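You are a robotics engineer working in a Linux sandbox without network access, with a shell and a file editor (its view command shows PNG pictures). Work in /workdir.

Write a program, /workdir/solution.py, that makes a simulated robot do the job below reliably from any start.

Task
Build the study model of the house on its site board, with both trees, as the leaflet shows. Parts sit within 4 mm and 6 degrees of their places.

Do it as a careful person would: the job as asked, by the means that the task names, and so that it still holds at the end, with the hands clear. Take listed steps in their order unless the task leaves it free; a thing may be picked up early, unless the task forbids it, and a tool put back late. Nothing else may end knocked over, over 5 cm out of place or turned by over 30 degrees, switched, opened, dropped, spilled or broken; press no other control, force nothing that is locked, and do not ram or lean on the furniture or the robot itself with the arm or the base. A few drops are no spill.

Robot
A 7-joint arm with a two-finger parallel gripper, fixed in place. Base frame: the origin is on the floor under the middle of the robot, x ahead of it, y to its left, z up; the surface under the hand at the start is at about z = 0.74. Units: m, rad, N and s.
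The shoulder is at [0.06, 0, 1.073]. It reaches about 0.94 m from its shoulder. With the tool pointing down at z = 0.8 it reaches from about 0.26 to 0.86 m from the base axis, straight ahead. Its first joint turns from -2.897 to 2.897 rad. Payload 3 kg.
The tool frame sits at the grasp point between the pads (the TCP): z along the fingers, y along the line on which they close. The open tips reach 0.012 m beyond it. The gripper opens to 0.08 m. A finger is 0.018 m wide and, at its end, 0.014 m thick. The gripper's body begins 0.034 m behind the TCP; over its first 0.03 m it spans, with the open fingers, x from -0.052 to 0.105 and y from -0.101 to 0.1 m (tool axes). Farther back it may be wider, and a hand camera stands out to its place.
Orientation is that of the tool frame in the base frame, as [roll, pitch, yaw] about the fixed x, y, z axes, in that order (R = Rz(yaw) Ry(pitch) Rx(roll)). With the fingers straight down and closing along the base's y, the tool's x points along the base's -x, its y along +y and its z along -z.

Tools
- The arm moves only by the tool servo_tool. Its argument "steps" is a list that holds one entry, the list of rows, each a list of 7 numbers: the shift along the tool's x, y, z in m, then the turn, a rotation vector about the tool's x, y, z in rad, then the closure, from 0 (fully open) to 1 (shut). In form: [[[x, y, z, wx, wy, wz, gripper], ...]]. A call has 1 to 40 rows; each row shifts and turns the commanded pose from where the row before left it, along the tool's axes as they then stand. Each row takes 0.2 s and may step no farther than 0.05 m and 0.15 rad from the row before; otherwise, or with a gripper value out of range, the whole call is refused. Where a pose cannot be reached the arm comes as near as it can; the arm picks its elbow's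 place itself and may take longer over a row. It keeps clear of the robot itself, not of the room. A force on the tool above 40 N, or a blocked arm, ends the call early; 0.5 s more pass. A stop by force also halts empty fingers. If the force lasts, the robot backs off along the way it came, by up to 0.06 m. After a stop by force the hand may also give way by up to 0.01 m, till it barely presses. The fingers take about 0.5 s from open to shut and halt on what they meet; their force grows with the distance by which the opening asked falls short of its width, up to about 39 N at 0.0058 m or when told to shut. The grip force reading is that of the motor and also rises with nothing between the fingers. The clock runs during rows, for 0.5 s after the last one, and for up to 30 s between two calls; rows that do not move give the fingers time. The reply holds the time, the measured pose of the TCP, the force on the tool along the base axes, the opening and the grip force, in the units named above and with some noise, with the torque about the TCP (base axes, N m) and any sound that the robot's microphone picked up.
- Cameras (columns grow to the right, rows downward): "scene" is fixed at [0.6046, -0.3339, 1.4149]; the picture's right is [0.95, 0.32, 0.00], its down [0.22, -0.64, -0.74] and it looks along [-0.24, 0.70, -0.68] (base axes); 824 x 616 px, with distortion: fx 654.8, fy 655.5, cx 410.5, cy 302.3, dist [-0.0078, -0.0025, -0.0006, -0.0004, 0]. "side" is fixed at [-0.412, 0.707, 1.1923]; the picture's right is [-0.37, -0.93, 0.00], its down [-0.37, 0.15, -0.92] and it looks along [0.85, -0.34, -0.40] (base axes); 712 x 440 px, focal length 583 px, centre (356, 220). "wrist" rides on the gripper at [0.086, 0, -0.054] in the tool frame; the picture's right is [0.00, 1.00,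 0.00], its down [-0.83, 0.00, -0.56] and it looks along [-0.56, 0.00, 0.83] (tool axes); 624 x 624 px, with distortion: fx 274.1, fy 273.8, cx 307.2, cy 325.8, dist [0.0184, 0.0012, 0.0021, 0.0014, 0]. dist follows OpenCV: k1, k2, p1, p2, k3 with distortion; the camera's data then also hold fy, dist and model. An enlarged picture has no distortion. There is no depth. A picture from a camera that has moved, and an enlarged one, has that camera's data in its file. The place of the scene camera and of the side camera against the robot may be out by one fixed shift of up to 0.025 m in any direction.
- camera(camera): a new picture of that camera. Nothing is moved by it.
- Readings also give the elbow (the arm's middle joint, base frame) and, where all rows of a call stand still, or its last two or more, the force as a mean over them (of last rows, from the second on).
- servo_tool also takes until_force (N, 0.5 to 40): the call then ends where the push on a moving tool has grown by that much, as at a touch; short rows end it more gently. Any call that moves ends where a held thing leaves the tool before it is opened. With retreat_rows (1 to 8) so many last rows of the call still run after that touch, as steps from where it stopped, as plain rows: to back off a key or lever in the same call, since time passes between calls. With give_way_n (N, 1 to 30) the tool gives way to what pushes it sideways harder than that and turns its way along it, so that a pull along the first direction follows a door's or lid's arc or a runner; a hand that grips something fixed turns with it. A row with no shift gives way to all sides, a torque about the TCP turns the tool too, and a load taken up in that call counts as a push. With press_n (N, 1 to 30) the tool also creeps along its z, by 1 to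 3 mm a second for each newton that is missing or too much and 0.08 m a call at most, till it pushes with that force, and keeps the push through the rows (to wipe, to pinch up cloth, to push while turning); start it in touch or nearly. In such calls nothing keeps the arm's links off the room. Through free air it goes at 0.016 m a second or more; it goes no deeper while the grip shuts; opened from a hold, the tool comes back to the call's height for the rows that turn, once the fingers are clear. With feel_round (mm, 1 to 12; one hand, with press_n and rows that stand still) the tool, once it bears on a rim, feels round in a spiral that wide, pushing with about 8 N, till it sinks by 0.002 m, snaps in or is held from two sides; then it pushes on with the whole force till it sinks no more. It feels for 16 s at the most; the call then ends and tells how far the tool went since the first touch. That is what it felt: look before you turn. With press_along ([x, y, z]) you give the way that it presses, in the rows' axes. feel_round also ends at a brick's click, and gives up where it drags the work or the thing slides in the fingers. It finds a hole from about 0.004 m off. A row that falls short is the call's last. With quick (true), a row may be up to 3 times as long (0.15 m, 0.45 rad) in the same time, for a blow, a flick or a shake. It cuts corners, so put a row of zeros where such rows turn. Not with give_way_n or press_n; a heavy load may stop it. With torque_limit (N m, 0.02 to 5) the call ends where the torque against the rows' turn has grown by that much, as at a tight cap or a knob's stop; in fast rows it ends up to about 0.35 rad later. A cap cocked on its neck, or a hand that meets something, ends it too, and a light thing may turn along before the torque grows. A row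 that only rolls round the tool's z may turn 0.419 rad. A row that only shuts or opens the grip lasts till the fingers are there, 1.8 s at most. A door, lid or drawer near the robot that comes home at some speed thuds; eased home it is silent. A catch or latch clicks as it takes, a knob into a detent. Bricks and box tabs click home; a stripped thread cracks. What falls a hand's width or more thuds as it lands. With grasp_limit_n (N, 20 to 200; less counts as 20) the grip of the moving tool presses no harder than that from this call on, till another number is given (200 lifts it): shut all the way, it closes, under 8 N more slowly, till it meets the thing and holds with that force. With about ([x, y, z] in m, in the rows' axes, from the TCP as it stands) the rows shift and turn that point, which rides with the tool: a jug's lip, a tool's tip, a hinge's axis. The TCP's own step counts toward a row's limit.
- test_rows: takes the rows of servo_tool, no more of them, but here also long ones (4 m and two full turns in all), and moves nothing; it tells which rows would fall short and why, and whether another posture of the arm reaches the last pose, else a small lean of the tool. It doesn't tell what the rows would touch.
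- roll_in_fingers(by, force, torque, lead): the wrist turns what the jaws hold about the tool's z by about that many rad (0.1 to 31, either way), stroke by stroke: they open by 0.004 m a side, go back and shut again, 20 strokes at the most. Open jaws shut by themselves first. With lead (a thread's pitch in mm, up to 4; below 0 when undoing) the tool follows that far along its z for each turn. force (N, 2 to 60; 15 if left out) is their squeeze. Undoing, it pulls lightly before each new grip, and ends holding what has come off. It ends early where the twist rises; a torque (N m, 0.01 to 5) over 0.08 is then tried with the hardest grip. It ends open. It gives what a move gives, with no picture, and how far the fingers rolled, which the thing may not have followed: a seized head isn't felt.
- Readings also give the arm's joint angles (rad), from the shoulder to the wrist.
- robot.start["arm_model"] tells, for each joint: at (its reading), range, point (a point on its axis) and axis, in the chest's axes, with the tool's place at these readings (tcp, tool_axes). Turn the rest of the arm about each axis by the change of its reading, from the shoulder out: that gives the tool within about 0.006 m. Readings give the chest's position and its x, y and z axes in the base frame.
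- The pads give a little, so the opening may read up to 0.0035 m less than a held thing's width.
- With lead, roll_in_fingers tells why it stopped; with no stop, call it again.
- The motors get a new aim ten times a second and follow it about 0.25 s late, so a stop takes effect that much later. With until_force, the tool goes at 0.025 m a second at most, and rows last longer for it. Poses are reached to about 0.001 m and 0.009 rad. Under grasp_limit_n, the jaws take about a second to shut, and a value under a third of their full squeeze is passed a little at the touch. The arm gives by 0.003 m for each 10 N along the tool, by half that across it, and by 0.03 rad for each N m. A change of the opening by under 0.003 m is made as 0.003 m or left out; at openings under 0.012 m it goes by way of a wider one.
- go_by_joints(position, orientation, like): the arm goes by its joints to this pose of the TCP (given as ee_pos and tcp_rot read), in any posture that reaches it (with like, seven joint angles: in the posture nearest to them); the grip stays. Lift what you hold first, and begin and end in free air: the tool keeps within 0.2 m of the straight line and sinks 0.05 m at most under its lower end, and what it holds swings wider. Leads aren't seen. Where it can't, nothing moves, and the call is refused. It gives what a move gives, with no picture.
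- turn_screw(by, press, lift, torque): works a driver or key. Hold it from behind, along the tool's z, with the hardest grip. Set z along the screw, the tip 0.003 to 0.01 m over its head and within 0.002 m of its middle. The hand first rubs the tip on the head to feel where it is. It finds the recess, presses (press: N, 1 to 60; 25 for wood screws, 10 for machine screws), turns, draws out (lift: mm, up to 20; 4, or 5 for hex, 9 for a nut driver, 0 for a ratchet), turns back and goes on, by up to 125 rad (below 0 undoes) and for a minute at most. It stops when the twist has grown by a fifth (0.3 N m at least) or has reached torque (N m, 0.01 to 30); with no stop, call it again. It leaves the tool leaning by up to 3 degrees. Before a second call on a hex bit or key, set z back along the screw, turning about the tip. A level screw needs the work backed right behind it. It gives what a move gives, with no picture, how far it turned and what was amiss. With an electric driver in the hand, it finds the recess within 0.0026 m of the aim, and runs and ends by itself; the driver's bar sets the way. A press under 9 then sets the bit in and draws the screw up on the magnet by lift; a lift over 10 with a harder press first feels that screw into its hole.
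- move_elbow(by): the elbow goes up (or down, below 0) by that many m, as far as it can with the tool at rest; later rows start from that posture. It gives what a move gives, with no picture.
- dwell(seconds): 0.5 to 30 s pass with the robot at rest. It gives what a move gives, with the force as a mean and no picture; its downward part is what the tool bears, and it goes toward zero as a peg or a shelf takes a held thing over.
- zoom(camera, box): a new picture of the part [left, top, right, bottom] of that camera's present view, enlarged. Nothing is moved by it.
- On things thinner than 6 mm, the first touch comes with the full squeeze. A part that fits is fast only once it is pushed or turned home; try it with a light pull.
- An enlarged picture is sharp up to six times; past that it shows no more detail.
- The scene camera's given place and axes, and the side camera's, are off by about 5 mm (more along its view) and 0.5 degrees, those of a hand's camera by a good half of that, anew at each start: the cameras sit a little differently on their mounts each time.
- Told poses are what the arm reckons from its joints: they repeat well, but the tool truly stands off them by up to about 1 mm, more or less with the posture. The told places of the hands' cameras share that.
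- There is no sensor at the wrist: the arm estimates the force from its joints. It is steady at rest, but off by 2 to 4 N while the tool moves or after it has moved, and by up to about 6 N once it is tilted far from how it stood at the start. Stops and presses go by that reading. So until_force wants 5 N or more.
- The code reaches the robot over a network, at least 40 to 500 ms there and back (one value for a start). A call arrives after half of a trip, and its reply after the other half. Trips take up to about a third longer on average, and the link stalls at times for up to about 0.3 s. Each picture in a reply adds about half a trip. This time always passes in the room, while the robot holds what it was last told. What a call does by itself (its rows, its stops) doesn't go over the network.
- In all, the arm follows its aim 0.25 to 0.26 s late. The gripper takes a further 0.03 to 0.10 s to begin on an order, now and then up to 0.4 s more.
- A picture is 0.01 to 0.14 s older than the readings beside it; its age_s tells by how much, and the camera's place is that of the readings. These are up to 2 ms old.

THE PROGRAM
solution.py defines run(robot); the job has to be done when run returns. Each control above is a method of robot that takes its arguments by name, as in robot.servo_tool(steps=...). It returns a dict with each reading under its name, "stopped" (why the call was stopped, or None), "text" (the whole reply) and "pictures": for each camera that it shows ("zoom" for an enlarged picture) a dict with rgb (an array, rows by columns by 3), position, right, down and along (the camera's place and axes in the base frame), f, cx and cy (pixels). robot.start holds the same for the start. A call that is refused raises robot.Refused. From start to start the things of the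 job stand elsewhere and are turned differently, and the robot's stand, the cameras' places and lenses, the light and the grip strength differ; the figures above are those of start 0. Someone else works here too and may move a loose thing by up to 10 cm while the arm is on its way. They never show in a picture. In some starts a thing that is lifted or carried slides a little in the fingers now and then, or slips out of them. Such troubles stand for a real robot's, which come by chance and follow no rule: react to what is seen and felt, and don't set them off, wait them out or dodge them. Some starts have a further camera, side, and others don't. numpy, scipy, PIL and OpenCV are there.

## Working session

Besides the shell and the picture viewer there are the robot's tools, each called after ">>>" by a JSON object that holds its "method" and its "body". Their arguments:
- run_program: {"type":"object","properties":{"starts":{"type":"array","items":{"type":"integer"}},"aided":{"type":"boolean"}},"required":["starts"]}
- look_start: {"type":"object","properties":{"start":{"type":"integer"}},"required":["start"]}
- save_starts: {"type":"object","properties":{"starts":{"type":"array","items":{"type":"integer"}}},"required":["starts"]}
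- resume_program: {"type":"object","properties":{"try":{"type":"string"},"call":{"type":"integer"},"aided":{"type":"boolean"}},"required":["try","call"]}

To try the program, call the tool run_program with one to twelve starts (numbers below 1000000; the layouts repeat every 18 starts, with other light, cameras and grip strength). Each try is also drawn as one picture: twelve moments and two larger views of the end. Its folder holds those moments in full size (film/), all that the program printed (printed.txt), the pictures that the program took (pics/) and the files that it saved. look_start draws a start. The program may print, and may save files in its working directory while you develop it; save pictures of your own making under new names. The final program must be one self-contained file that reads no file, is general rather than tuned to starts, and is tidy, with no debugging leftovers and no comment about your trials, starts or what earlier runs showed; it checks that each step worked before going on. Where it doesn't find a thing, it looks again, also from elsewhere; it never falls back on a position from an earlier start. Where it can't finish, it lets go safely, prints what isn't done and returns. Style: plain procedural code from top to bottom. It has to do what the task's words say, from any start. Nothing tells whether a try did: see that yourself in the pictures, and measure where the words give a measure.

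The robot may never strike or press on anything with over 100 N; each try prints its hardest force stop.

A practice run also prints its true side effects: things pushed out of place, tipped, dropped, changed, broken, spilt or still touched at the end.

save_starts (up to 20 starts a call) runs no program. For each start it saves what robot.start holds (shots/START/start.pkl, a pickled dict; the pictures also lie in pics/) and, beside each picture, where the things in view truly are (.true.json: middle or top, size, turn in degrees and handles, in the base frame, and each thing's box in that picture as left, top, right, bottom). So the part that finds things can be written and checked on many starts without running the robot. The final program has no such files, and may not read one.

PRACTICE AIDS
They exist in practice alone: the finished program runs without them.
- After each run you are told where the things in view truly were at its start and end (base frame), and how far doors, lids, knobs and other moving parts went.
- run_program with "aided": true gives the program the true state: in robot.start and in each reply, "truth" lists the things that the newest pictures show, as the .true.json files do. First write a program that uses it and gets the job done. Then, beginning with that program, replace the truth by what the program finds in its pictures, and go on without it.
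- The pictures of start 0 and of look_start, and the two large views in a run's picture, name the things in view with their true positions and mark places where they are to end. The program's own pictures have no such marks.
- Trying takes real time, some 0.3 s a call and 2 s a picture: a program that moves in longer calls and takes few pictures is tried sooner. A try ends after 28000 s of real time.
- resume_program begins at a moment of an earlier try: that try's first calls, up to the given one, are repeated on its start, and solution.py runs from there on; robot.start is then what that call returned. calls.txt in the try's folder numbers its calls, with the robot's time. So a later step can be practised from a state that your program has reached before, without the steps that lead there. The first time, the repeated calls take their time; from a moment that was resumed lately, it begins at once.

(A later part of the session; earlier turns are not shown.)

```bash
cd /workdir && cat src/i_job.py
```

```text
# ---------------------------------------------------------------- keeping track of the things

def placed(job):
    return [thing for thing in job["things"] if thing["step"] is not None]


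def planned_pose(job, number):
    """Where the leaflet puts the part of a step."""
    _, x, y, z, yaw, _ = STEPS[number]
    return where(job["board"]) @ shift(x * MM, y * MM, z * MM) @ turn(z=np.radians(yaw))


def reach_of(kind):
    return SHAPES[kind]["bounds"][1, :2].max()


def nearest_twin(kind, T, other):
    return max(twins(kind, T), key=lambda twin: np.sum(twin[:3, :3] * other[:3, :3]))


def seat_pose(job, number):
    """Where the part of a step fits best, as the parts that take it truly stand."""
    T = planned_pose(job, number)
    points, planned, true = apply(T, SHAPES[STEPS[number][0]]["points"]), [], []
    for support in placed(job):
        if support["step"] in STEPS[number][5]:
            nominal = nearest_twin(support["kind"], planned_pose(job, support["step"]), where(support))
            local = apply(inv(nominal), points)
            local = local[inside(SHAPES[support["kind"]], local, 1.5 * MM)]
            planned += list(apply(nominal, local) @ [1, 1j, 0])
            true += list(apply(where(support), local) @ [1, 1j, 0])
    if not planned:
        return T
    before, after = np.mean(planned), np.mean(true)
    angle = np.angle(np.vdot(planned - before, true - after))
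    return shift(after.real, after.imag) @ turn(z=angle) @ shift(-before.real, -before.imag) @ T


def track_board(job, views):
    """Follows a small shift of the board, if the views clearly show one."""
    board, before = job["board"], where(job["board"])
    score, seen = agreement(best_views(views, board, known(job), 3), board, known(job))
    if seen > 0.1 and score < 0.6:
        set_pose(board, best_of([(0.8, before), try_pose(job, board, views, before, ON_A_TOP, 7)])[1])
        note(job, "board review", score, to_six(inv(before) @ where(board)) * 1000)  #dbg


def review(job, views, things):
    """Checks that the things still are where they were, and looks for those that are gone."""
    track_board(job, views)
    for thing in things:
        score, seen = agreement(best_views(views, thing, known(job), 1), thing, known(job))
        if seen > 0.2 and score < 0.45:
            double, thing["found"] = new_thing(thing["kind"]), False
            set_pose(double, where(thing))
            thing["found"] = follow(job, double, views) and apart(thing["kind"], where(double), where(thing)) < 5 * MM
            if not thing["found"]:
                note(job, "REVIEW", thing["kind"], score, seen)  #dbg
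                dump(job, "review", views)  #dbg
                thing["step"] = None
                follow(job, thing, views) or find(job, thing, views)


def loose(job):
    return [thing for thing in known(job) if thing["step"] is None and thing is not job["held"]]


def over_board(job, thing):
    """Tells whether a part was last seen on or over the site board."""
    local = apply(inv(where(job["board"])) @ where(thing), SHAPES[thing["kind"]]["points"])
    return thing["kind"] in PARTS and inside(SHAPES["site board"], local * [1, 1, 0], 1 * MM).any()


def sits_in_place(job, part, number):
    """Looks closely whether a part sits where a step wants it. If so, it rides on the board from now on."""
    board, kind, seat = job["board"], part["kind"], seat_pose(job, number)
    set_pose(part, seat, (0.3 * MM, 0.3 * MM, 0, 0, 0, 0.3 * MM / reach_of(kind)), board["chain"], seat)
    points = np.vstack([around(part, 0.01), seat[:3, 3] + 0.07 * ring(8)])
    views = look(job, "wrist", points) + fixed_views(job, points, ["scene"])
    set_pose(board, where(board))
    others = [thing for thing in known(job) if thing is not job["held"]] + [part]
    dump(job, "confirm", views, number=number)  #dbg
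    fit(views, [part, board] + placed(job), [part["link"], board["link"]] + view_links(views), others, (2, 1.0))
    score = agreement(views, part, others)[0]
    rival = new_thing(part["kind"])
    others = [thing for thing in others if thing is not part]
    set_pose(rival, where(part), ANYHOW)
    fit(views, [rival], [rival["link"]], others, (7, 4, 2.5, 1.5))
    askew = ((around(rival, 0) - around(part, 0))[:, 2].max() > 3.2 * MM or apart(kind, where(rival), seat) > 8 * MM)
    askew = askew and agreement(views, rival, others)[0] > score + 0.04
    note(job, "confirm", number, score, "rival", agreement(views, rival, others)[0], apart(part["kind"], where(rival), seat) * 1000, to_six(inv(planned_pose(job, number)) @ where(part))[[0, 1, 5]] * 1000)  #dbg
    return score > 0.55 and not askew and apart(part["kind"], where(part), seat) < 2.5 * MM


def look_round(job, middle, radius):
    """Views a patch of the table from all sides."""
    bearing, distance = to_polar(job, shift(*middle))[:2]
    rim, views = [*middle[:2], job["table"] + 0.03] + radius * ring(8), []
    for roll in (1.4, 0.0, -1.6, -3.1):
        views += look_down_from(job, bearing + 0.05 * np.sin(roll) / distance, distance - 0.05 * np.cos(roll), roll,
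                                points=rim)
    return views + fixed_views(job, rim)


def search_patch(job, thing, guesses, middle, radius=None):
    """Looks for a thing, however it may lie, in a patch of the table. Tells whether it was found.

    What shows in a wide patch has to be borne out by a close look, which is one without a radius.
    """
    kind, wide, thing["found"] = thing["kind"], radius is not None, False
    radius = radius or 0.05 + 1.4 * SHAPES[kind]["radius"]
    views = look_round(job, middle, radius)
    track_board(job, views)
    dump(job, "lost", views, kind=kind, middle=middle, radius=radius, guesses=guesses)  #dbg
    guesses = guesses + search_freely(job, kind, views, middle, radius) + rack_places(job, kind)
    if wide and (best_fit(job, thing, views, guesses, ANYHOW, 0.55) or find(job, thing, views)):
        if not search_patch(job, thing, [where(thing)], centre_of(thing)):
            job["refuted"].append((kind, where(thing)))
    elif not wide and best_fit(job, thing, views, guesses, ANYHOW, 0.7, 250):
        review(job, views, [other for other in known(job) if other is not thing])
    return thing["found"]


def look_for(job, thing):
    """Looks for a thing: first round its last place, then all along the table.

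    Both ends of a plain wall look alike; its foot is taken to be the lower one, or the one nearer to where it was.
    """
    kind, bearing = thing["kind"], to_polar(job, where(job["board"]))[0]
    last = [where(thing)] if thing["chain"] else []
    seats = [seat_pose(job, number) for number in open_steps(job)[:1] if PARTS[number] == kind]
    patches = [(centre_of(thing), radius) for radius in (None, 0.22) if last]
    patches += [(from_polar(job, bearing + offset, 0.55, 0, 0)[:3, 3], 0.3) for offset in (0.0, -0.6, 0.6)]
    require(any(search_patch(job, thing, last + seats, *patch) for patch in 2 * patches), f"a {kind} was not found")
    if kind in PLAIN and last:
        ends = [where(thing), where(thing) @ lookalikes(kind)[0]]
        set_pose(thing, min(ends, key=lambda T: norm(T[:2, 3] - last[0][:2, 3]) + 2 * T[2, 3]))


# ---------------------------------------------------------------- taking and carrying

def fit_grip(job, views, slides):
    """Fits the held part as it last sat in the fingers and as if it had slid in the given ways.

    It is left as it last sat. Returns how well that fits, how well the best slide fits, and the part's pose after it.
    """
    part, pads = job["held"], job["hand_link"]["T"] @ shift(z=5.5 * MM)
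    cameras = view_links(view for view in views if view["name"] != "wrist")
    trials = [(slide, LOOSELY_HELD, (6, 4, 2, 1.2)) for slide in slides]
    results = []
    for slide, sigma, reaches in trials + [(np.eye(4), sigma, (2.5, 1.2)) for sigma in (LOOSELY_HELD, FIRMLY_HELD)]:
        for one in cameras:
            one.update(link(np.eye(4), (2 * MM, 2 * MM, 0, 0, 0, 0)))
        set_pose(part, pads @ slide @ shift(z=-5.5 * MM) @ part["in hand"], sigma, [job["hand_link"]], pads)
        fit(views, [part], [part["link"]] + cameras, known(job), reaches)
        results.append((agreement(views, part, known(job))[0], where(part)))
    note(job, "grip", np.array([r[0] for r in results[::-1]]), to_six(inv(job["hand_link"]["T"]) @ where(part) @ part["nominal"]) * 1000, "best", to_six(inv(job["hand_link"]["T"]) @ max(results[:-1], key=lambda result: result[0])[1] @ part["nominal"])[::2] * 1000, true_slide(job))  #dbg
    return results[-1][0], *best_of(results[:-1])


def check_grip(job, views):
    """Tells whether the held part sits in the fingers as it did."""
    part = job["held"]
    firm, slid, T = fit_grip(job, views, [shift(z=2 * MM)])
    if firm < 0.45 or (slid > firm + part["doubt"] and apart(part["kind"], T, where(part)) > 1 * MM):
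        note(job, "SLID?", firm, slid)  #dbg
        dump(job, "slid", views)  #dbg
        part.update(steady=False, doubt=part["doubt"] + 0.05)
    return part["steady"]


def inspect_grip(job):
    """Shows the held part to the cameras before the bare table, and learns anew how it sits in the fingers."""
    part = job["held"]
    rise(job)
    here = to_polar(job, raised(job, shift(z=job["table"] - job["aim"][2, 3]) @ job["aim"]))
    middle = to_polar(job, where(job["board"]))[0]
    tools = np.array([from_polar(job, middle + bearing, distance, here[2], roll, *here[4:]) for bearing, distance, roll in
                      itertools.product(np.linspace(-0.7, 0.7, 8), (0.4, 0.52, 0.64), spaced(*job["rolls"], 0.6))])
    costs = awkwardness(job, tools, part["width"]) + ramp(inland(job["top"], tools[:, :3, 3]), 0.15, 0.05)
    for k in np.flatnonzero(np.isfinite(costs)):
        costs[k] += blindness(job, tools[k], True) + 0.5 * norm(tools[k, :2, 3] - job["hand"][:2, 3])
    require(any(travel(job, tools[k]) for k in np.argsort(costs)[:5]), "the part can't be shown to the cameras")
    views = look(job, "wrist", around(part, 0.025)) + fixed_views(job, around(part, 0.025))
    dump(job, "inspect", views)  #dbg
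    slides = [shift(z=drop) @ turn(y=swing) for drop in (0, 5 * MM) for swing in (0, 0.15, -0.15, 0.35, -0.35, 0.6, -0.6)]
    _, score, T = fit_grip(job, views, slides)
    require(score > 0.5, f"the {part['kind']} is not seen in the fingers")
    part.update({"in hand": inv(job["hand_link"]["T"]) @ T, "steady": True})
    set_pose(part, T, FIRMLY_HELD, [job["hand_link"]], job["hand"])


def pick_up(job, part, hold):
    """Takes the part by the hold and lifts it."""
    kind, before, width = part["kind"], where(part), hold["width"]
    set_fingers(job, width + PLAY)
    ready = before @ hold["grip"] @ shift(z=-0.035)
    require(travel(job, raised(job, ready)), f"the {kind} is out of reach")
    review(job, look(job, "wrist") + fixed_views(job, names=["scene"]), loose(job))
    require(part["found"] and apart(kind, where(part), before) < 5 * MM, f"the {kind} has been moved")
    require(np.isfinite(crowding(obstacles(job, [part]), np.zeros((0, 3)), before @ hold["grip"], width)),
            f"something has been put next to the {kind}")
    move(job, [ready], 0.02)
    views = close_views(job, around(part, 0.01))
    dump(job, "ready", views)  #dbg
    if not follow(job, part, views):
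        job["refuted"].append((kind, before))
    require(part["found"] and apart(kind, where(part), before) < 5 * MM, f"the {kind} is not where it was seen")
    rest = nearest_twin(kind, where(part), before)
    tool = rest @ hold["grip"]
    part["found"] = False
    job["in vain"].append(tool)
    move(job, [tool @ shift(z=-0.025), tool], until_force=10)
    set_fingers(job, width, width - 3 * MM, 0.0)
    note(job, "closed", job["reading"]["opening"] * 1000, job["reading"]["gripper_force"], job["reading"]["contact_force"], to_six(inv(tool) @ job["hand"]) * 1000)  #dbg
    require(abs(job["reading"]["opening"] - width + 1 * MM) < 3.5 * MM, f"the fingers missed the {kind}")
    job["in vain"].pop()
    centred = from_six(to_six(inv(job["hand"]) @ tool) * [1, 0, 1, 0, 1, 0])
    part.update({"in hand": centred @ inv(hold["grip"]), "width": width, "steady": kind not in ("tree", "column"),
                 "found": True, "doubt": 0.1, "stood aside": False, "hemmed in": False})
    part["nominal"] = inv(part["in hand"])  #dbg
    job["held"] = part
    set_pose(part, job["hand"] @ part["in hand"], FIRMLY_HELD, [job["hand_link"]], job["hand"])
    move(job, [shift(z=0.014) @ job["aim"]], 0.005)
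    move(job, [raised(job, tool)], 0.025)


def carry_over(job, targets):
    """Carries the held part over one of the target poses, and makes sure how it is held. Returns that pose."""
    part = job["held"]
    for _ in range(5):
        if not part["steady"]:
            inspect_grip(job)
        hold = choose_hold(job, part, targets)
        require(hold and travel(job, raised(job, hold["target"] @ hold["grip"])), "the part can't be carried as it is held")
        views = close_views(job, around(part, 0.012))
        note(job, "carry board", *agreement(views, job["board"], known(job)))  #dbg
        if check_grip(job, views):
            return hold["target"]
    raise RuntimeError(f"the {part['kind']} keeps sliding in the fingers")


# ---------------------------------------------------------------- putting down

def held_pose(job):
    """The held part's pose as the arm reckons it."""
    return job["hand"] @ inv(job["hand_link"]["T"]) @ where(job["held"])


def tool_for(job, T):
    """The tool pose that puts the held part at a pose."""
    return T @ inv(held_pose(job)) @ job["hand"]


def gauge(job, number):
    """Measures the held part against its seat. Returns the seat as the arm reckons it, or None after a slide."""
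    part, board = job["held"], job["board"]
    seat = seat_pose(job, number)
    corners = solid(SHAPES[part["kind"]]["bounds"])["corners"]
    points = np.vstack([around(part, 0.01), apply(seat, corners), seat[:3, 3] + 0.07 * ring(8)])
    views = close_views(job, points)
    if not check_grip(job, views):
        return None
    views = views[:1] + fixed_views(job, np.vstack([points, points * [1, 1, 0] + job["table"] * UP]))
    set_pose(board, where(board))
    dump(job, "gauge", views, number=number)  #dbg
    free = [part["link"], board["link"]] + view_links(views)
    for support in placed(job):
        if support["step"] in STEPS[number][5]:
            sway = 0.006 * STEPS[support["step"]][3] * MM
            set_pose(support, where(support), (sway, sway, 0, 0, 0, sway / reach_of(support["kind"])), board["chain"])
            free.append(support["link"])
    fit(views, [part, board] + placed(job), free, known(job), (2.5, 1.5, 1, 1))
    seat = nearest_twin(part["kind"], seat_pose(job, number), where(part))
    note(job, "gauge", to_six(inv(seat) @ where(part)) * 1000, "board", to_six(inv(board["link"]["prior"]) @ board["link"]["T"])[[0, 1, 5]] * 1000, np.array([agreement([v], t, known(job))[0] for t in (part, board) for v in views]))  #dbg
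    board["found"] = agreement(views, board, known(job))[0] > 0.5
    require(board["found"], "the site board has been moved")
    return job["hand"] @ inv(job["hand_link"]["T"]) @ seat


def misses(job, seat):
    """How far the held part's foot is from standing over the seat: along the arm's two level axes, and by its turn."""
    T = held_pose(job)
    return np.r_[job["axes"] @ (T[:3, 3] - seat[:3, 3]), rotvec(T @ inv(seat))[2] * reach_of(job["held"]["kind"])]


def settle(job, seat):
    """Lines the held part up over the seat.

    The arm does not follow changes under a millimetre, so each axis that is out goes away and comes back anew.
    """
    reach = reach_of(job["held"]["kind"])
    for count in range(25):
        miss = misses(job, seat)
        out = np.abs(miss) > (0.12 + 0.004 * count) * MM
        if not out.any():
            break
        away = np.random.uniform(0.7, 1.3, 3) * np.sign(miss) * [3 * MM, 3 * MM, 0.025]
        foot = shift(*held_pose(job)[:3, 3])
        away, back = (shift(*step[:2] @ job["axes"]) @ foot @ turn(z=step[2]) @ inv(foot) @ job["aim"]
                      for step in (-away * out, -0.4 * miss / [1, 1, reach] * out))
        move(job, [away, away, back, back], free_air=False)
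    note(job, "settle", count, misses(job, seat) * 1000)  #dbg


def line_up(job, number, offset):
    """Brings the held part just over its seat, measuring and correcting. Returns the seat, or None after a slide."""
    kind = job["held"]["kind"]
    seat = nearest_twin(kind, seat_pose(job, number), held_pose(job))
    for _ in range(3):
        move(job, [tool_for(job, shift(z=HOVER) @ seat)], 0.015)
        seat = gauge(job, number)
        if seat is None:
            return None
        if apart(kind, held_pose(job), shift(z=HOVER) @ seat) < 2 * MM:
            break
    settle(job, seat @ offset)
    return seat


def lower(job, seat):
    """Lowers the held part in short steps until it bears on something. Tells whether that is at the seat's height."""
    start, top = job["aim"], job["hand"][:3, 3]
    depth = held_pose(job)[2, 3] - seat[2, 3]
    trace = []  #dbg
    for drop in np.linspace(min(depth, 4 * MM), depth + 2 * MM, 2 + int(abs(depth) / (2.8 * MM))):
        move(job, [shift(z=-drop) @ start], 1.3 * MM, free_air=False)
        went = top - job["hand"][:3, 3]
        trace.append("%.1f:%.1f,%.1f,%.1f F%.0f" % (drop * 1000, *went * 1000, job["reading"]["contact_force"][2]))  #dbg
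        if drop - went[2] > 1.6 * MM or (drop < 5 * MM and norm(went[:2]) > 0.75 * MM):
            break
    note(job, "lower" if went[2] > depth - 1.5 * MM else "BLOCKED", depth * 1000, "left", (depth - went[2]) * 1000, *trace)  #dbg
    return went[2] > depth - 1.5 * MM


def release(job):
    """Opens the fingers where the held part rests, and draws the hand back."""
    move(job, [shift(z=job["hand"][2, 3] - job["aim"][2, 3] - 0.5 * MM) @ job["aim"]], free_air=False)
    width = job["held"]["width"]
    let_go(job)
    set_fingers(job, width + PLAY)
    move(job, [job["aim"] @ shift(z=-0.035)], 0.01)


def put_in(job, number):
    """Fits the held part into its seat and lets it go. With each try, the aim goes on round a widening spiral."""
    part = job["held"]
    kind = part["kind"]
    for count in range(10):
        spread = 0.26 * MM * np.sqrt(max(count - 1, 0))
        offset = shift(*spread * ring(1, 0.382 * count)[0]) @ turn(z=0.5 * spread * np.sin(1.7 * count) / reach_of(kind))
        carry_over(job, twins(kind, seat_pose(job, number)))
        seat = line_up(job, number, offset)
        if seat is None:
            continue
        above = job["aim"]
        if lower(job, seat) and sits_in_place(job, new_thing(kind), number):
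            release(job)
            part["found"] = sits_in_place(job, part, number)
            require(part["found"], f"the {kind} does not sit in its place")
            part["step"] = number
            return
        part["steady"] = False
        move(job, [shift(z=2 * MM) @ above], 0.005)
    raise RuntimeError(f"the {kind} does not go in")


def set_aside(job, targets):
    """Puts the held part down on the table in one of the poses."""
    part = job["held"]
    spot = carry_over(job, targets)
    move(job, [tool_for(job, shift(z=0.03) @ spot)], 0.02)
    move(job, [tool_for(job, shift(z=4 * MM) @ spot)], until_force=10)
    require(lower(job, spot) or lower(job, spot), f"the {part['kind']} does not come down on the table")
    release(job)
    set_pose(part, spot)
    require(follow(job, part, close_views(job, around(part, 0.01))), f"the {part['kind']} did not stay put")
    part["stood aside"] = spot[2, 2] > 0.9


# ---------------------------------------------------------------- the job

def push(job, start, middle, end):
    """Makes a stroke with the shut fingertips, and backs off."""
    note(job, "NUDGE", start[:3, 3] * 1000, end[:3, 3] * 1000, to_polar(job, start))  #dbg
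    ready = start @ shift(z=-0.035)
    job["in vain"].append(middle)
    set_fingers(job, 0.0)
    require(travel(job, raised(job, ready)), "the part is out of reach")
    move(job, [ready, start, end], until_force=10)
    move(job, [shift(*(start - end)[:3, 3] / 4) @ end])


def move_aside(job, part):
    """Takes a part to a bare stretch of the table, if there is a hold for that. Tells whether there was."""
    spots = free_spots(job, part)
    hold = choose_hold(job, part, spots)
    if hold:
        note(job, "ASIDE", part["kind"])  #dbg
        part["step"] = None
        pick_up(job, part, hold)
        set_aside(job, spots)
    return hold is not None


def hemmed_in(job, part):
    """Tells whether a part has to be got out now, because the growing house would leave the hand no good hold on it."""
    if part["hemmed in"] is None and part["kind"] in PARTS:
        last = max(number for number in open_steps(job) if PARTS[number] == part["kind"])
        house = [dict(new_thing(PARTS[number]), chain=[link(planned_pose(job, number))]) for number in range(last)]
        parts = [thing for thing in loose(job) if thing["kind"] in PARTS]
        now, later = (choose_hold(dict(job, things=job["things"] + more), part, [where(part)], parts)
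                      for more in ([], house))
        part["hemmed in"] = bool(now) and (not later or later["cost"] > now["cost"] + 3)
    return part["hemmed in"]


def make_room(job, part):
    """Where no good hold takes a part to its seat: sets it aside, or a neighbour that is in the way, or pushes it."""
    part["hemmed in"] = True
    if move_aside(job, part):
        return
    others = [thing for thing in known(job) if thing is not part and thing["kind"] in PARTS
              and not overlaps(job, thing, shift(z=8 * MM) @ where(thing), 0.01)]
    bounds, spots = solid(SHAPES[part["kind"]]["bounds"]), free_spots(job, part)
    others.sort(key=lambda thing: gap(apply(where(thing), SHAPES[thing["kind"]]["points"]), bounds, where(part), 0.2))
    groups = [group for count in (1, 2, 3) for group in itertools.combinations(others[:5], count)]
    groups.sort(key=lambda group: sum(thing["step"] is not None for thing in group))
    for group in groups:
        if choose_hold(job, part, spots, group) and any(move_aside(job, thing) for thing in group):
            return
    stroke = choose_push(job, part)
    for group in () if stroke else groups:
        if choose_push(job, part, group) and any(move_aside(job, thing) for thing in group):
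            return
    part["found"] = False
    job["refuted"].append((part["kind"], where(part)))
    require(stroke, f"the hand finds no hold on the {part['kind']}")
    push(job, *stroke)


def put_down_by_touch(job):
    """Lays the held part on a bare stretch of the table, however it may sit in the fingers."""
    bearing, distance = to_polar(job, bare_places(job, 1)[0])[:2]
    low = from_polar(job, bearing, distance, job["table"] + 0.014, to_polar(job, job["hand"])[3])
    require(travel(job, shift(z=0.03) @ raised(job, low)), "the part can't be put down")
    attempt(job, move, [low], until_force=7)
    if job["held"]:
        release(job)


def free_hand(job):
    """Ends whatever was broken off, so that the hand is empty and clear."""
    if not job["held"] and job["closure"] == 1:
        set_fingers(job, job["reading"]["opening"] + PLAY)
    rise(job)
    if job["held"]:
        attempt(job, set_aside, free_spots(job, job["held"]))
        rise(job)
    if job["held"]:
        put_down_by_touch(job)
        rise(job)


def work_on(job, number):
    """Takes the next action toward a step of the leaflet."""
    kind = STEPS[number][0]
    free_hand(job)
    if wound_up(job):
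        stand_back(job)
    spare = [thing for thing in job["things"] if thing["kind"] == kind and thing["step"] is None]
    for thing in [job["board"]] + spare + [thing for thing in job["things"] if over_board(job, thing)]:
        if not thing["found"]:
            look_for(job, thing)
    for part in spare:
        if apart(kind, where(part), seat_pose(job, number)) < 2.5 * MM:
            set_pose(part, seat_pose(job, number), base=job["board"]["chain"])
            part["step"] = number
            return
    seats = [(PARTS[later], planned_pose(job, later)) for later in open_steps(job)]
    strays = [thing for thing in loose(job) if (over_board(job, thing) or hemmed_in(job, thing))
              and all(apart(kind, where(thing), T) > 4 * MM for kind, T in seats[1:] if kind == thing["kind"])]
    for part in strays or spare:
        hold = part["kind"] == kind and len(strays) < 2 and choose_hold(job, part, twins(kind, seat_pose(job, number)))
        if hold and (hold["cost"] < POOR_HOLD or part["stood aside"]):
            pick_up(job, part, hold)
            put_in(job, number)
            return
    make_room(job, max(strays or spare[:1], key=lambda thing: around(thing, 0)[:, 2].mean()))


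def open_steps(job):
    return sorted(set(range(len(STEPS))) - {thing["step"] for thing in placed(job)})


def look_over(job):
    """Looks at the finished house from all sides. A part that is out of place opens its step again."""
    free_hand(job)
    review(job, look_round(job, centre_of(job["board"]), 0.2), [job["board"]] + placed(job))


def attempt(job, action, *arguments, **options):
    """Runs an action, and notes why if it is broken off. Tells whether it ran to its end."""
    try:
        action(job, *arguments, **options)
    except (RuntimeError, job["robot"].Refused) as trouble:
        job["trouble"] = trouble
        note(job, "SETBACK", trouble)  #dbg
        return False
    return True


def run(robot):
    job = new_job(robot)
    if attempt(job, survey) or attempt(job, survey):
        actions = [0] * len(STEPS)
        while open_steps(job) and max(actions) < 18:
            number = open_steps(job)[0]
            actions[number] += 1
            note(job, "=== step", number, STEPS[number][0], actions[number])  #dbg
            attempt(job, work_on, number)
            if not open_steps(job):
                attempt(job, look_over)
            if time.time() - T0 > 4500: break  #dbg
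        attempt(job, free_hand)
        attempt(job, stand_back)
        print("actions", actions, "time", round(time.time() - T0), "pics", job["count"])  #dbg
    if open_steps(job):
        print(f"Gave up: {job['trouble']}. Not done: {', '.join(PARTS[number] for number in open_steps(job))}.")
```

```bash
cd /workdir && cat src/a_math.py src/b_shape.py src/c_kit.py
```

```text
"""Builds the study model of the house on its site board, in the order of the leaflet."""
import functools
import itertools

import cv2
import numpy as np
from numpy.linalg import inv, norm
from scipy.spatial import ConvexHull, KDTree
from scipy.spatial.transform import Rotation

MM = 0.001
PI = np.pi
UP = np.array([0.0, 0.0, 1.0])
OVAL = np.array([1.0, 1.0, 1.1])
TABLE_HEIGHT = 0.74
WIDEST = 0.08
HAND_SIGMA = (0.4 * MM, 0.4 * MM, 0.4 * MM, 0.001, 0.001, 0.001)
ON_A_TOP = (10 * MM, 10 * MM, 0, 0, 0, 0.15)
NEAR_A_TOP = (10 * MM, 10 * MM, 1 * MM, 0.005, 0.005, 0.05)
ANYHOW = (5 * MM, 5 * MM, 5 * MM, 0.15, 0.15, 0.15)
FIRMLY_HELD = (1 * MM, 0.5 * MM, 0.5 * MM, 0.01, 0.005, 0.02)
LOOSELY_HELD = (4 * MM, 0.5 * MM, 4 * MM, 0.03, 0.15, 0.03)
SURE = 0.66
BURNT = 0.92
PLAY = 7 * MM
HOVER = 15 * MM
STROKE = 45 * MM
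PAD_AREA = 216
POOR_HOLD = 5.0


def require(condition, trouble):
    """Breaks off the present action unless the condition holds. The job then goes on from what is known."""
    if not condition:
        raise RuntimeError(trouble)


def best_of(results):
    """Of results that each begin with a score, the one with the highest."""
    return max(results, key=lambda result: result[0])


# ---------------------------------------------------------------- poses

def pose(R=np.eye(3), p=(0, 0, 0)):
    T = np.eye(4)
    T[:3, :3] = R
    T[:3, 3] = p
    return T


def shift(x=0.0, y=0.0, z=0.0):
    return pose(p=(x, y, z))


def turn(x=0.0, y=0.0, z=0.0):
    return pose(cv2.Rodrigues(np.array([x, y, z], float))[0])


def rotvec(R):
    return Rotation.from_matrix(R[:3, :3]).as_rotvec()


def from_six(d):
    return shift(*d[:3]) @ turn(*d[3:])


def to_six(T):
    return np.r_[T[:3, 3], rotvec(T)]


def about(point, T):
    return shift(*point) @ T @ shift(*-point)


def apply(T, points):
    return np.asarray(points) @ T[:3, :3].T + T[:3, 3]


def wrap(angle):
    return (angle + PI) % (2 * PI) - PI


def yaw_of(T):
    return np.arctan2(T[1, 0], T[0, 0])


def unit(v):
    return v / np.maximum(norm(v, axis=-1, keepdims=True), 1e-12)


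def inland(corners, points):
    """How far the points lie within the hull of some corners, seen from above."""
    lines = ConvexHull(corners).equations
    return -(points[..., :2] @ lines[:, :2].T + lines[:, 2]).max(-1)


# ---------------------------------------------------------------- shapes

def inside(shape, points, margin=0.0):
    """Tells which points, given in the shape's own frame, lie in its material."""
    def in_box(box, grow):
        return np.all((points > box[0] - grow) & (points < box[1] + grow), axis=-1)

    def in_rod(rod, grow):
        x, y, radius, low, high = rod
        return ((np.hypot(points[..., 0] - x, points[..., 1] - y) < radius + grow)
                & (points[..., 2] > low - grow) & (points[..., 2] < high + grow))

    hit = np.zeros(points.shape[:-1], bool)
    for box in shape["boxes"]:
        hit |= in_box(box, margin)
    for rod in shape["rods"]:
        hit |= in_rod(rod, margin)
    for height, radius in shape["balls"]:
        hit |= norm((points - height * UP) / OVAL, axis=-1) < radius + margin
    for box in shape["cuts"]:
        hit &= ~in_box(box, -margin)
    for hole in shape["holes"]:
        hit &= ~in_rod(hole, -margin)
    return hit


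def spaced(low, high, step):
    count = max(1, int((high - low) / step + 0.37))
    return low + (np.arange(count) + 0.5) * (high - low) / count


def edge_rows(points, along, first, second, bevel, colour, rounded=False):
    """Rows of edge samples: place, direction, the normals of both faces, bevel, colour, roundness, edge number."""
    rows = np.zeros((len(points), 16))
    rows[:, 0:3], rows[:, 3:6], rows[:, 6:9], rows[:, 9:12] = points, along, first, second
    rows[:, 12:15] = bevel, list(COLOURS).index(colour), rounded
    return rows


def box_edges(shape, box, bevel, colour, step):
    """Samples those edges of a box that are outer edges of the whole shape."""
    rows = []
    axes = np.eye(3)
    quadrants = np.array([[1, 1], [1, -1], [-1, 1], [-1, -1]])
    for a, b, c in ((0, 1, 2), (1, 2, 0), (2, 0, 1)):
        for i, j in itertools.product((0, 1), repeat=2):
            run = spaced(box[0, a] + 0.8 * MM, box[1, a] - 0.8 * MM, step)
            points = np.outer(run, axes[a]) + box[i, b] * axes[b] + box[j, c] * axes[c]
            filled = inside(shape, points[:, None] + 0.1 * MM * quadrants @ axes[[b, c]])
            keep = filled.sum(1) == 1
            side = -quadrants[filled.argmax(1)][keep]
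            rows.append(edge_rows(points[keep], axes[a], side[:, :1] * axes[b], side[:, 1:] * axes[c], bevel, colour))
    return rows


def box_faces(box, step):
    """Samples the faces of a box: rows of place and normal."""
    rows = []
    for axis, side in itertools.product(range(3), (0, 1)):
        runs = [[box[side, k]] if k == axis else spaced(box[0, k], box[1, k], step) for k in range(3)]
        points = np.array(list(itertools.product(*runs)))
        rows.append(np.c_[points, np.tile(np.eye(3)[axis] * (2 * side - 1), (len(points), 1))])
    return np.vstack(rows)


def ring(count, offset=0.0):
    angles = (np.arange(count) + offset) * 2 * PI / count
    return np.c_[np.cos(angles), np.sin(angles), np.zeros(count)]


def make_shape(colours, boxes=(), cuts=(), holes=(), rods=(), balls=(), paint=(), bevel=1.0, step=2.0, symmetry=1):
    """Makes a shape from measures in mm.

    A box or cut is (x, y, length, width, bottom, top), a rod or hole (x, y, radius, bottom, top), a ball
    (height, radius) and a patch of blue paint (x, y, length, width, height). The last colour is that of
    the last solid.
    """
    def corners(items):
        return np.array([[[x - a / 2, y - b / 2, low], [x + a / 2, y + b / 2, high]]
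                         for x, y, a, b, low, high in items]).reshape(-1, 2, 3) * MM

    shape = {"boxes": corners(boxes), "cuts": corners(cuts), "holes": np.reshape(holes, (-1, 5)) * MM,
             "rods": np.reshape(rods, (-1, 5)) * MM, "balls": np.reshape(balls, (-1, 2)) * MM, "symmetry": symmetry}
    step, bevel, main = step * MM, bevel * MM, colours[0]
    edges, faces, lumps = [], [], shape.setdefault("lumps", {})
    for number, box in enumerate(shape["boxes"]):
        colour = colours[-1] if number == len(boxes) - 1 else main
        edges += box_edges(shape, box, bevel, colour, step)
        faces.append((box_faces(box, 2 * step), colour))
        lumps.setdefault(colour, []).append(list(itertools.product(*box.T)))
    for box in shape["cuts"]:
        edges += box_edges(shape, box, 0, main, 0.6 * step)
    for x, y, radius, low, high in shape["holes"]:
        out = ring(16)
        edges.append(edge_rows(out * radius + [x, y, high], np.cross(UP, out), UP, -out, 0, main))
        if low <= 0:
            edges.append(edge_rows(out * radius + [x, y, low], np.cross(UP, out), -UP, -out, 0, main))
    for x, y, radius, low, high in shape["rods"]:
        middles = [[x, y, z] for z in spaced(low + MM, high - 2 * MM, step)]
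        edges.append(np.vstack([edge_rows(ring(32) * radius + middle, UP, ring(32, -0.5), ring(32, 0.5), 0, main, True)
                                for middle in middles]))
        faces += [(np.c_[ring(8) * radius + middle, ring(8)], main) for middle in middles]
        out = ring(16)
        z, normal = (low, -UP) if low <= 0 else (high, UP)
        edges.append(edge_rows(out * radius + [x, y, z], np.cross(UP, out), normal, out, bevel, main, True))
        lumps.setdefault(main, []).append(np.vstack([out * radius + [x, y, z] for z in (low, high)]))
    for height, radius in shape["balls"]:
        out = np.vstack([ring(12) * np.sqrt(1 - z * z) + z * UP for z in spaced(-1, 1, 0.2)])
        lumps[colours[-1]] = [out * radius * OVAL + height * UP]
        faces.append((np.c_[lumps[colours[-1]][0], unit(out / OVAL)], colours[-1]))
    skin = np.vstack([np.c_[rows, np.full(len(rows), list(COLOURS).index(colour))] for rows, colour in faces])
    for x, y, a, b, z in paint:
        patch = corners([(x, y, a, b, z - 9, z)])
        rows = np.vstack(box_edges(dict(shape, boxes=patch), patch[0], 0, "blue", step))
        edges.append(rows[rows[:, 2] > (z - 0.1) * MM])
        lumps["blue"] = [edges[-1][:, :3]]
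        skin[inside(dict(shape, boxes=patch), skin[:, :3], 0.1 * MM), 6] = list(COLOURS).index("blue")
    below, above = skin[:, :3] - 0.1 * MM * skin[:, 3:6], skin[:, :3] + 0.1 * MM * skin[:, 3:6]
    shape["skin"] = skin[inside(shape, below) & ~inside(shape, above)]
    shape["edges"] = np.vstack(edges)
    shape["edges"][:, 15] = np.repeat(1 + np.arange(len(edges)), [len(rows) for rows in edges])
    points = shape["points"] = np.vstack([shape["edges"][:, :3], shape["skin"][:, :3]])
    shape["bounds"] = np.array([points.min(0), points.max(0)])
    shape["middle"] = shape["bounds"].mean(0)
    grid = np.array(list(itertools.product(*(spaced(low, high, step) for low, high in shape["bounds"].T))))
    shape["centre"] = grid[inside(shape, grid)].mean(0)
    shape["radius"] = norm(points - shape["middle"], axis=1).max()
    return shape



# ---------------------------------------------------------------- the kit and the leaflet's steps

# Colours as (log red/green, log blue/green, log brightness) against the board's, each with its spread.
COLOURS = {
    "board": (0.0, 0.0, -0.05, 0.04, 0.05, 0.3),
    "rack": (0.035, 0.0, -0.35, 0.04, 0.05, 0.3),
    "pine": (-0.025, 0.0, -0.08, 0.045, 0.06, 0.33),
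    "beam": (0.2, -0.065, -0.6, 0.06, 0.065, 0.35),
    "red": (0.5, 0.03, -0.65, 0.11, 0.06, 0.35),
    "blue": (-0.41, 0.315, -0.18, 0.09, 0.05, 0.3),
    "white": (-0.085, 0.165, 0.03, 0.035, 0.045, 0.27),
    "grey": (-0.115, 0.215, -0.13, 0.03, 0.035, 0.22),
    "dark": (-0.155, 0.245, -0.8, 0.035, 0.035, 0.2),
    "leaf": (-0.41, -0.26, -0.48, 0.06, 0.08, 0.33),
    "table": (-0.34, 0.1, -0.66, 0.065, 0.045, 0.35),
}
TABLE = list(COLOURS).index("table")
TO_HUES = np.array([[1, 0, 1 / 3], [-1, -1, 1 / 3], [0, 1, 1 / 3]], np.float32)
SHAPES = {
    "site board": make_shape(
        ["board"], [(0, 0, 280, 190, 0, 18)],
        cuts=[(-100, 42, 12.6, 48.6, 8, 18), (-36, 60, 80.6, 12.6, 8, 18), (42, 13.5, 48.6, 12.6, 8, 18),
              (-45, 26, 12.6, 12.6, 8, 18), (56, 56, 12.6, 12.6, 8, 18), (26, -72, 12.6, 12.6, 8, 18),
              (58, -72, 12.6, 12.6, 8, 18), (-21, -40, 66.6, 26.6, 8, 18)],
        holes=[(113, 30, 5.3, 8, 18), (-110, -60, 5.3, 8, 18)], paint=[(106.5, -45, 43, 70, 18.05)], step=3),
    "leaflet": make_shape(["white"], [(0, 148, 425, 296, 0, 3)], bevel=0.1, step=6),
    "wall rack": make_shape(
        ["rack"], [(0, 0, 170, 190, 0, 16)], step=3,
        cuts=[(0, 70, 81.6, 13.6, 6, 16)] + [(x, y, 49.6, 13.6, 6, 16) for x in (-42, 42) for y in (0, -70)]),
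    "column rack": make_shape(
        ["rack"], [(0, 0, 110, 160, 0, 16)], step=3, holes=[(x, 58, 5.4, 6, 16) for x in (-33, 33)],
        cuts=[(x, y, 13.6, 13.6, 6, 16) for x in (-25, 25) for y in (-60, -5)]),
    "red wall": make_shape(["red"], [(0, 0, 48, 12, 0, 64)], bevel=0.8, symmetry=2),
    "blue wall": make_shape(["blue"], [(0, 0, 48, 12, 0, 64)], bevel=0.8, symmetry=2),
    "window wall": make_shape(
        ["white"], [(0, 0, 80, 12, 0, 64)], cuts=[(x, 0, 20, 12.01, 28, 50) for x in (-18, 18)], bevel=0.8, symmetry=2),
    "notched wall": make_shape(
        ["white"], [(0, 0, 48, 12, 0, 52)], bevel=0.8, symmetry=2,
        cuts=[(0, 0, 16, 12.01, 17, 36)] + [(x, 0, 10.6, 12.01, 47, 52.01) for x in (-15, 15)]),
    "column": make_shape(["pine"], [(0, 0, 12, 12, 0, 64)], rods=[(0, 0, 2.85, 64, 72.7)], bevel=1.0, symmetry=4),
    "staircase": make_shape(
        ["pine"], [(-29 + 8 * k, 0, 8, 26, 0, 17 + 8.5 * k) for k in range(7)] + [(28, 0, 10, 26, 0, 76.2)], bevel=0.7),
    "long slab": make_shape(
        ["grey"], [(0, 0, 180, 56, 0, 12)], cuts=[(x, 0, 12.6, 48.6, 5, 12) for x in (-65, 45)],
        holes=[(-25, -16, 3.3, -0.01, 12), (76, 14, 3.3, -0.01, 12)], bevel=0.85),
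    "terrace slab": make_shape(
        ["grey"], [(0, 0, 56, 98, 0, 12)], holes=[(x, -36, 3.3, -0.01, 12) for x in (-16, 16)], bevel=0.85),
    "beam": make_shape(
        ["beam"], [(0, 0, 144, 10, 0, 16)], cuts=[(x, 0, 12.6, 10.01, -0.01, 4) for x in (-55, 55)],
        bevel=0.85, symmetry=2),
    "roof": make_shape(
        ["dark", "blue"], [(0, 0, 96.2, 18.8, 0, 11), (0, 0, 156, 56, 11, 20), (0, 0, 50, 22, 20, 33.5)], symmetry=2),
    "tree": make_shape(["pine", "leaf"], rods=[(0, 0, 5, 0, 50)], balls=[(58, 18)], bevel=0.8, symmetry=24),
}
PLAIN = ("red wall", "blue wall")
FURNISHINGS = ("leaflet", "wall rack", "column rack")
LEAFLET_LEAN = np.radians(60.6)

# The places that the racks offer: the rack, what it holds, x and y in mm.
RACK_SLOTS = ([("wall rack", "wall", x, y) for x, y in ((0, 70), (-42, 0), (42, 0), (-42, -70), (42, -70))]
              + [("column rack", "column", x, y) for x in (-25, 25) for y in (-60, -5)])
RACK_FLOOR = 6 * MM

# The leaflet: each part, its foot on the board (mm), its turn (degrees) and the earlier steps that it fits into.
STEPS = [
    ("blue wall", 42, 13.5, 8, 0, ()),
    ("red wall", -100, 42, 8, 90, ()),
    ("window wall", -36, 60, 8, 0, ()),
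    ("column", -45, 26, 8, 0, ()),
    ("column", 56, 56, 8, 0, ()),
    ("column", 26, -72, 8, 0, ()),
    ("column", 58, -72, 8, 0, ()),
    ("staircase", -21, -40, 8, 0, ()),
    ("long slab", -20, 42, 72, 0, (3, 4)),
    ("terrace slab", 42, -36, 72, 0, (5, 6)),
    ("notched wall", -85, 42, 77, 90, (8,)),
    ("notched wall", 25, 42, 77, 90, (8,)),
    ("beam", -30, 27, 120, 0, (10, 11)),
    ("beam", -30, 57, 120, 0, (10, 11)),
    ("roof", -30, 42, 125, 0, (12, 13)),
    ("tree", 113, 30, 8, 0, ()),
    ("tree", -110, -60, 8, 0, ()),
]
PARTS = [step[0] for step in STEPS]
```

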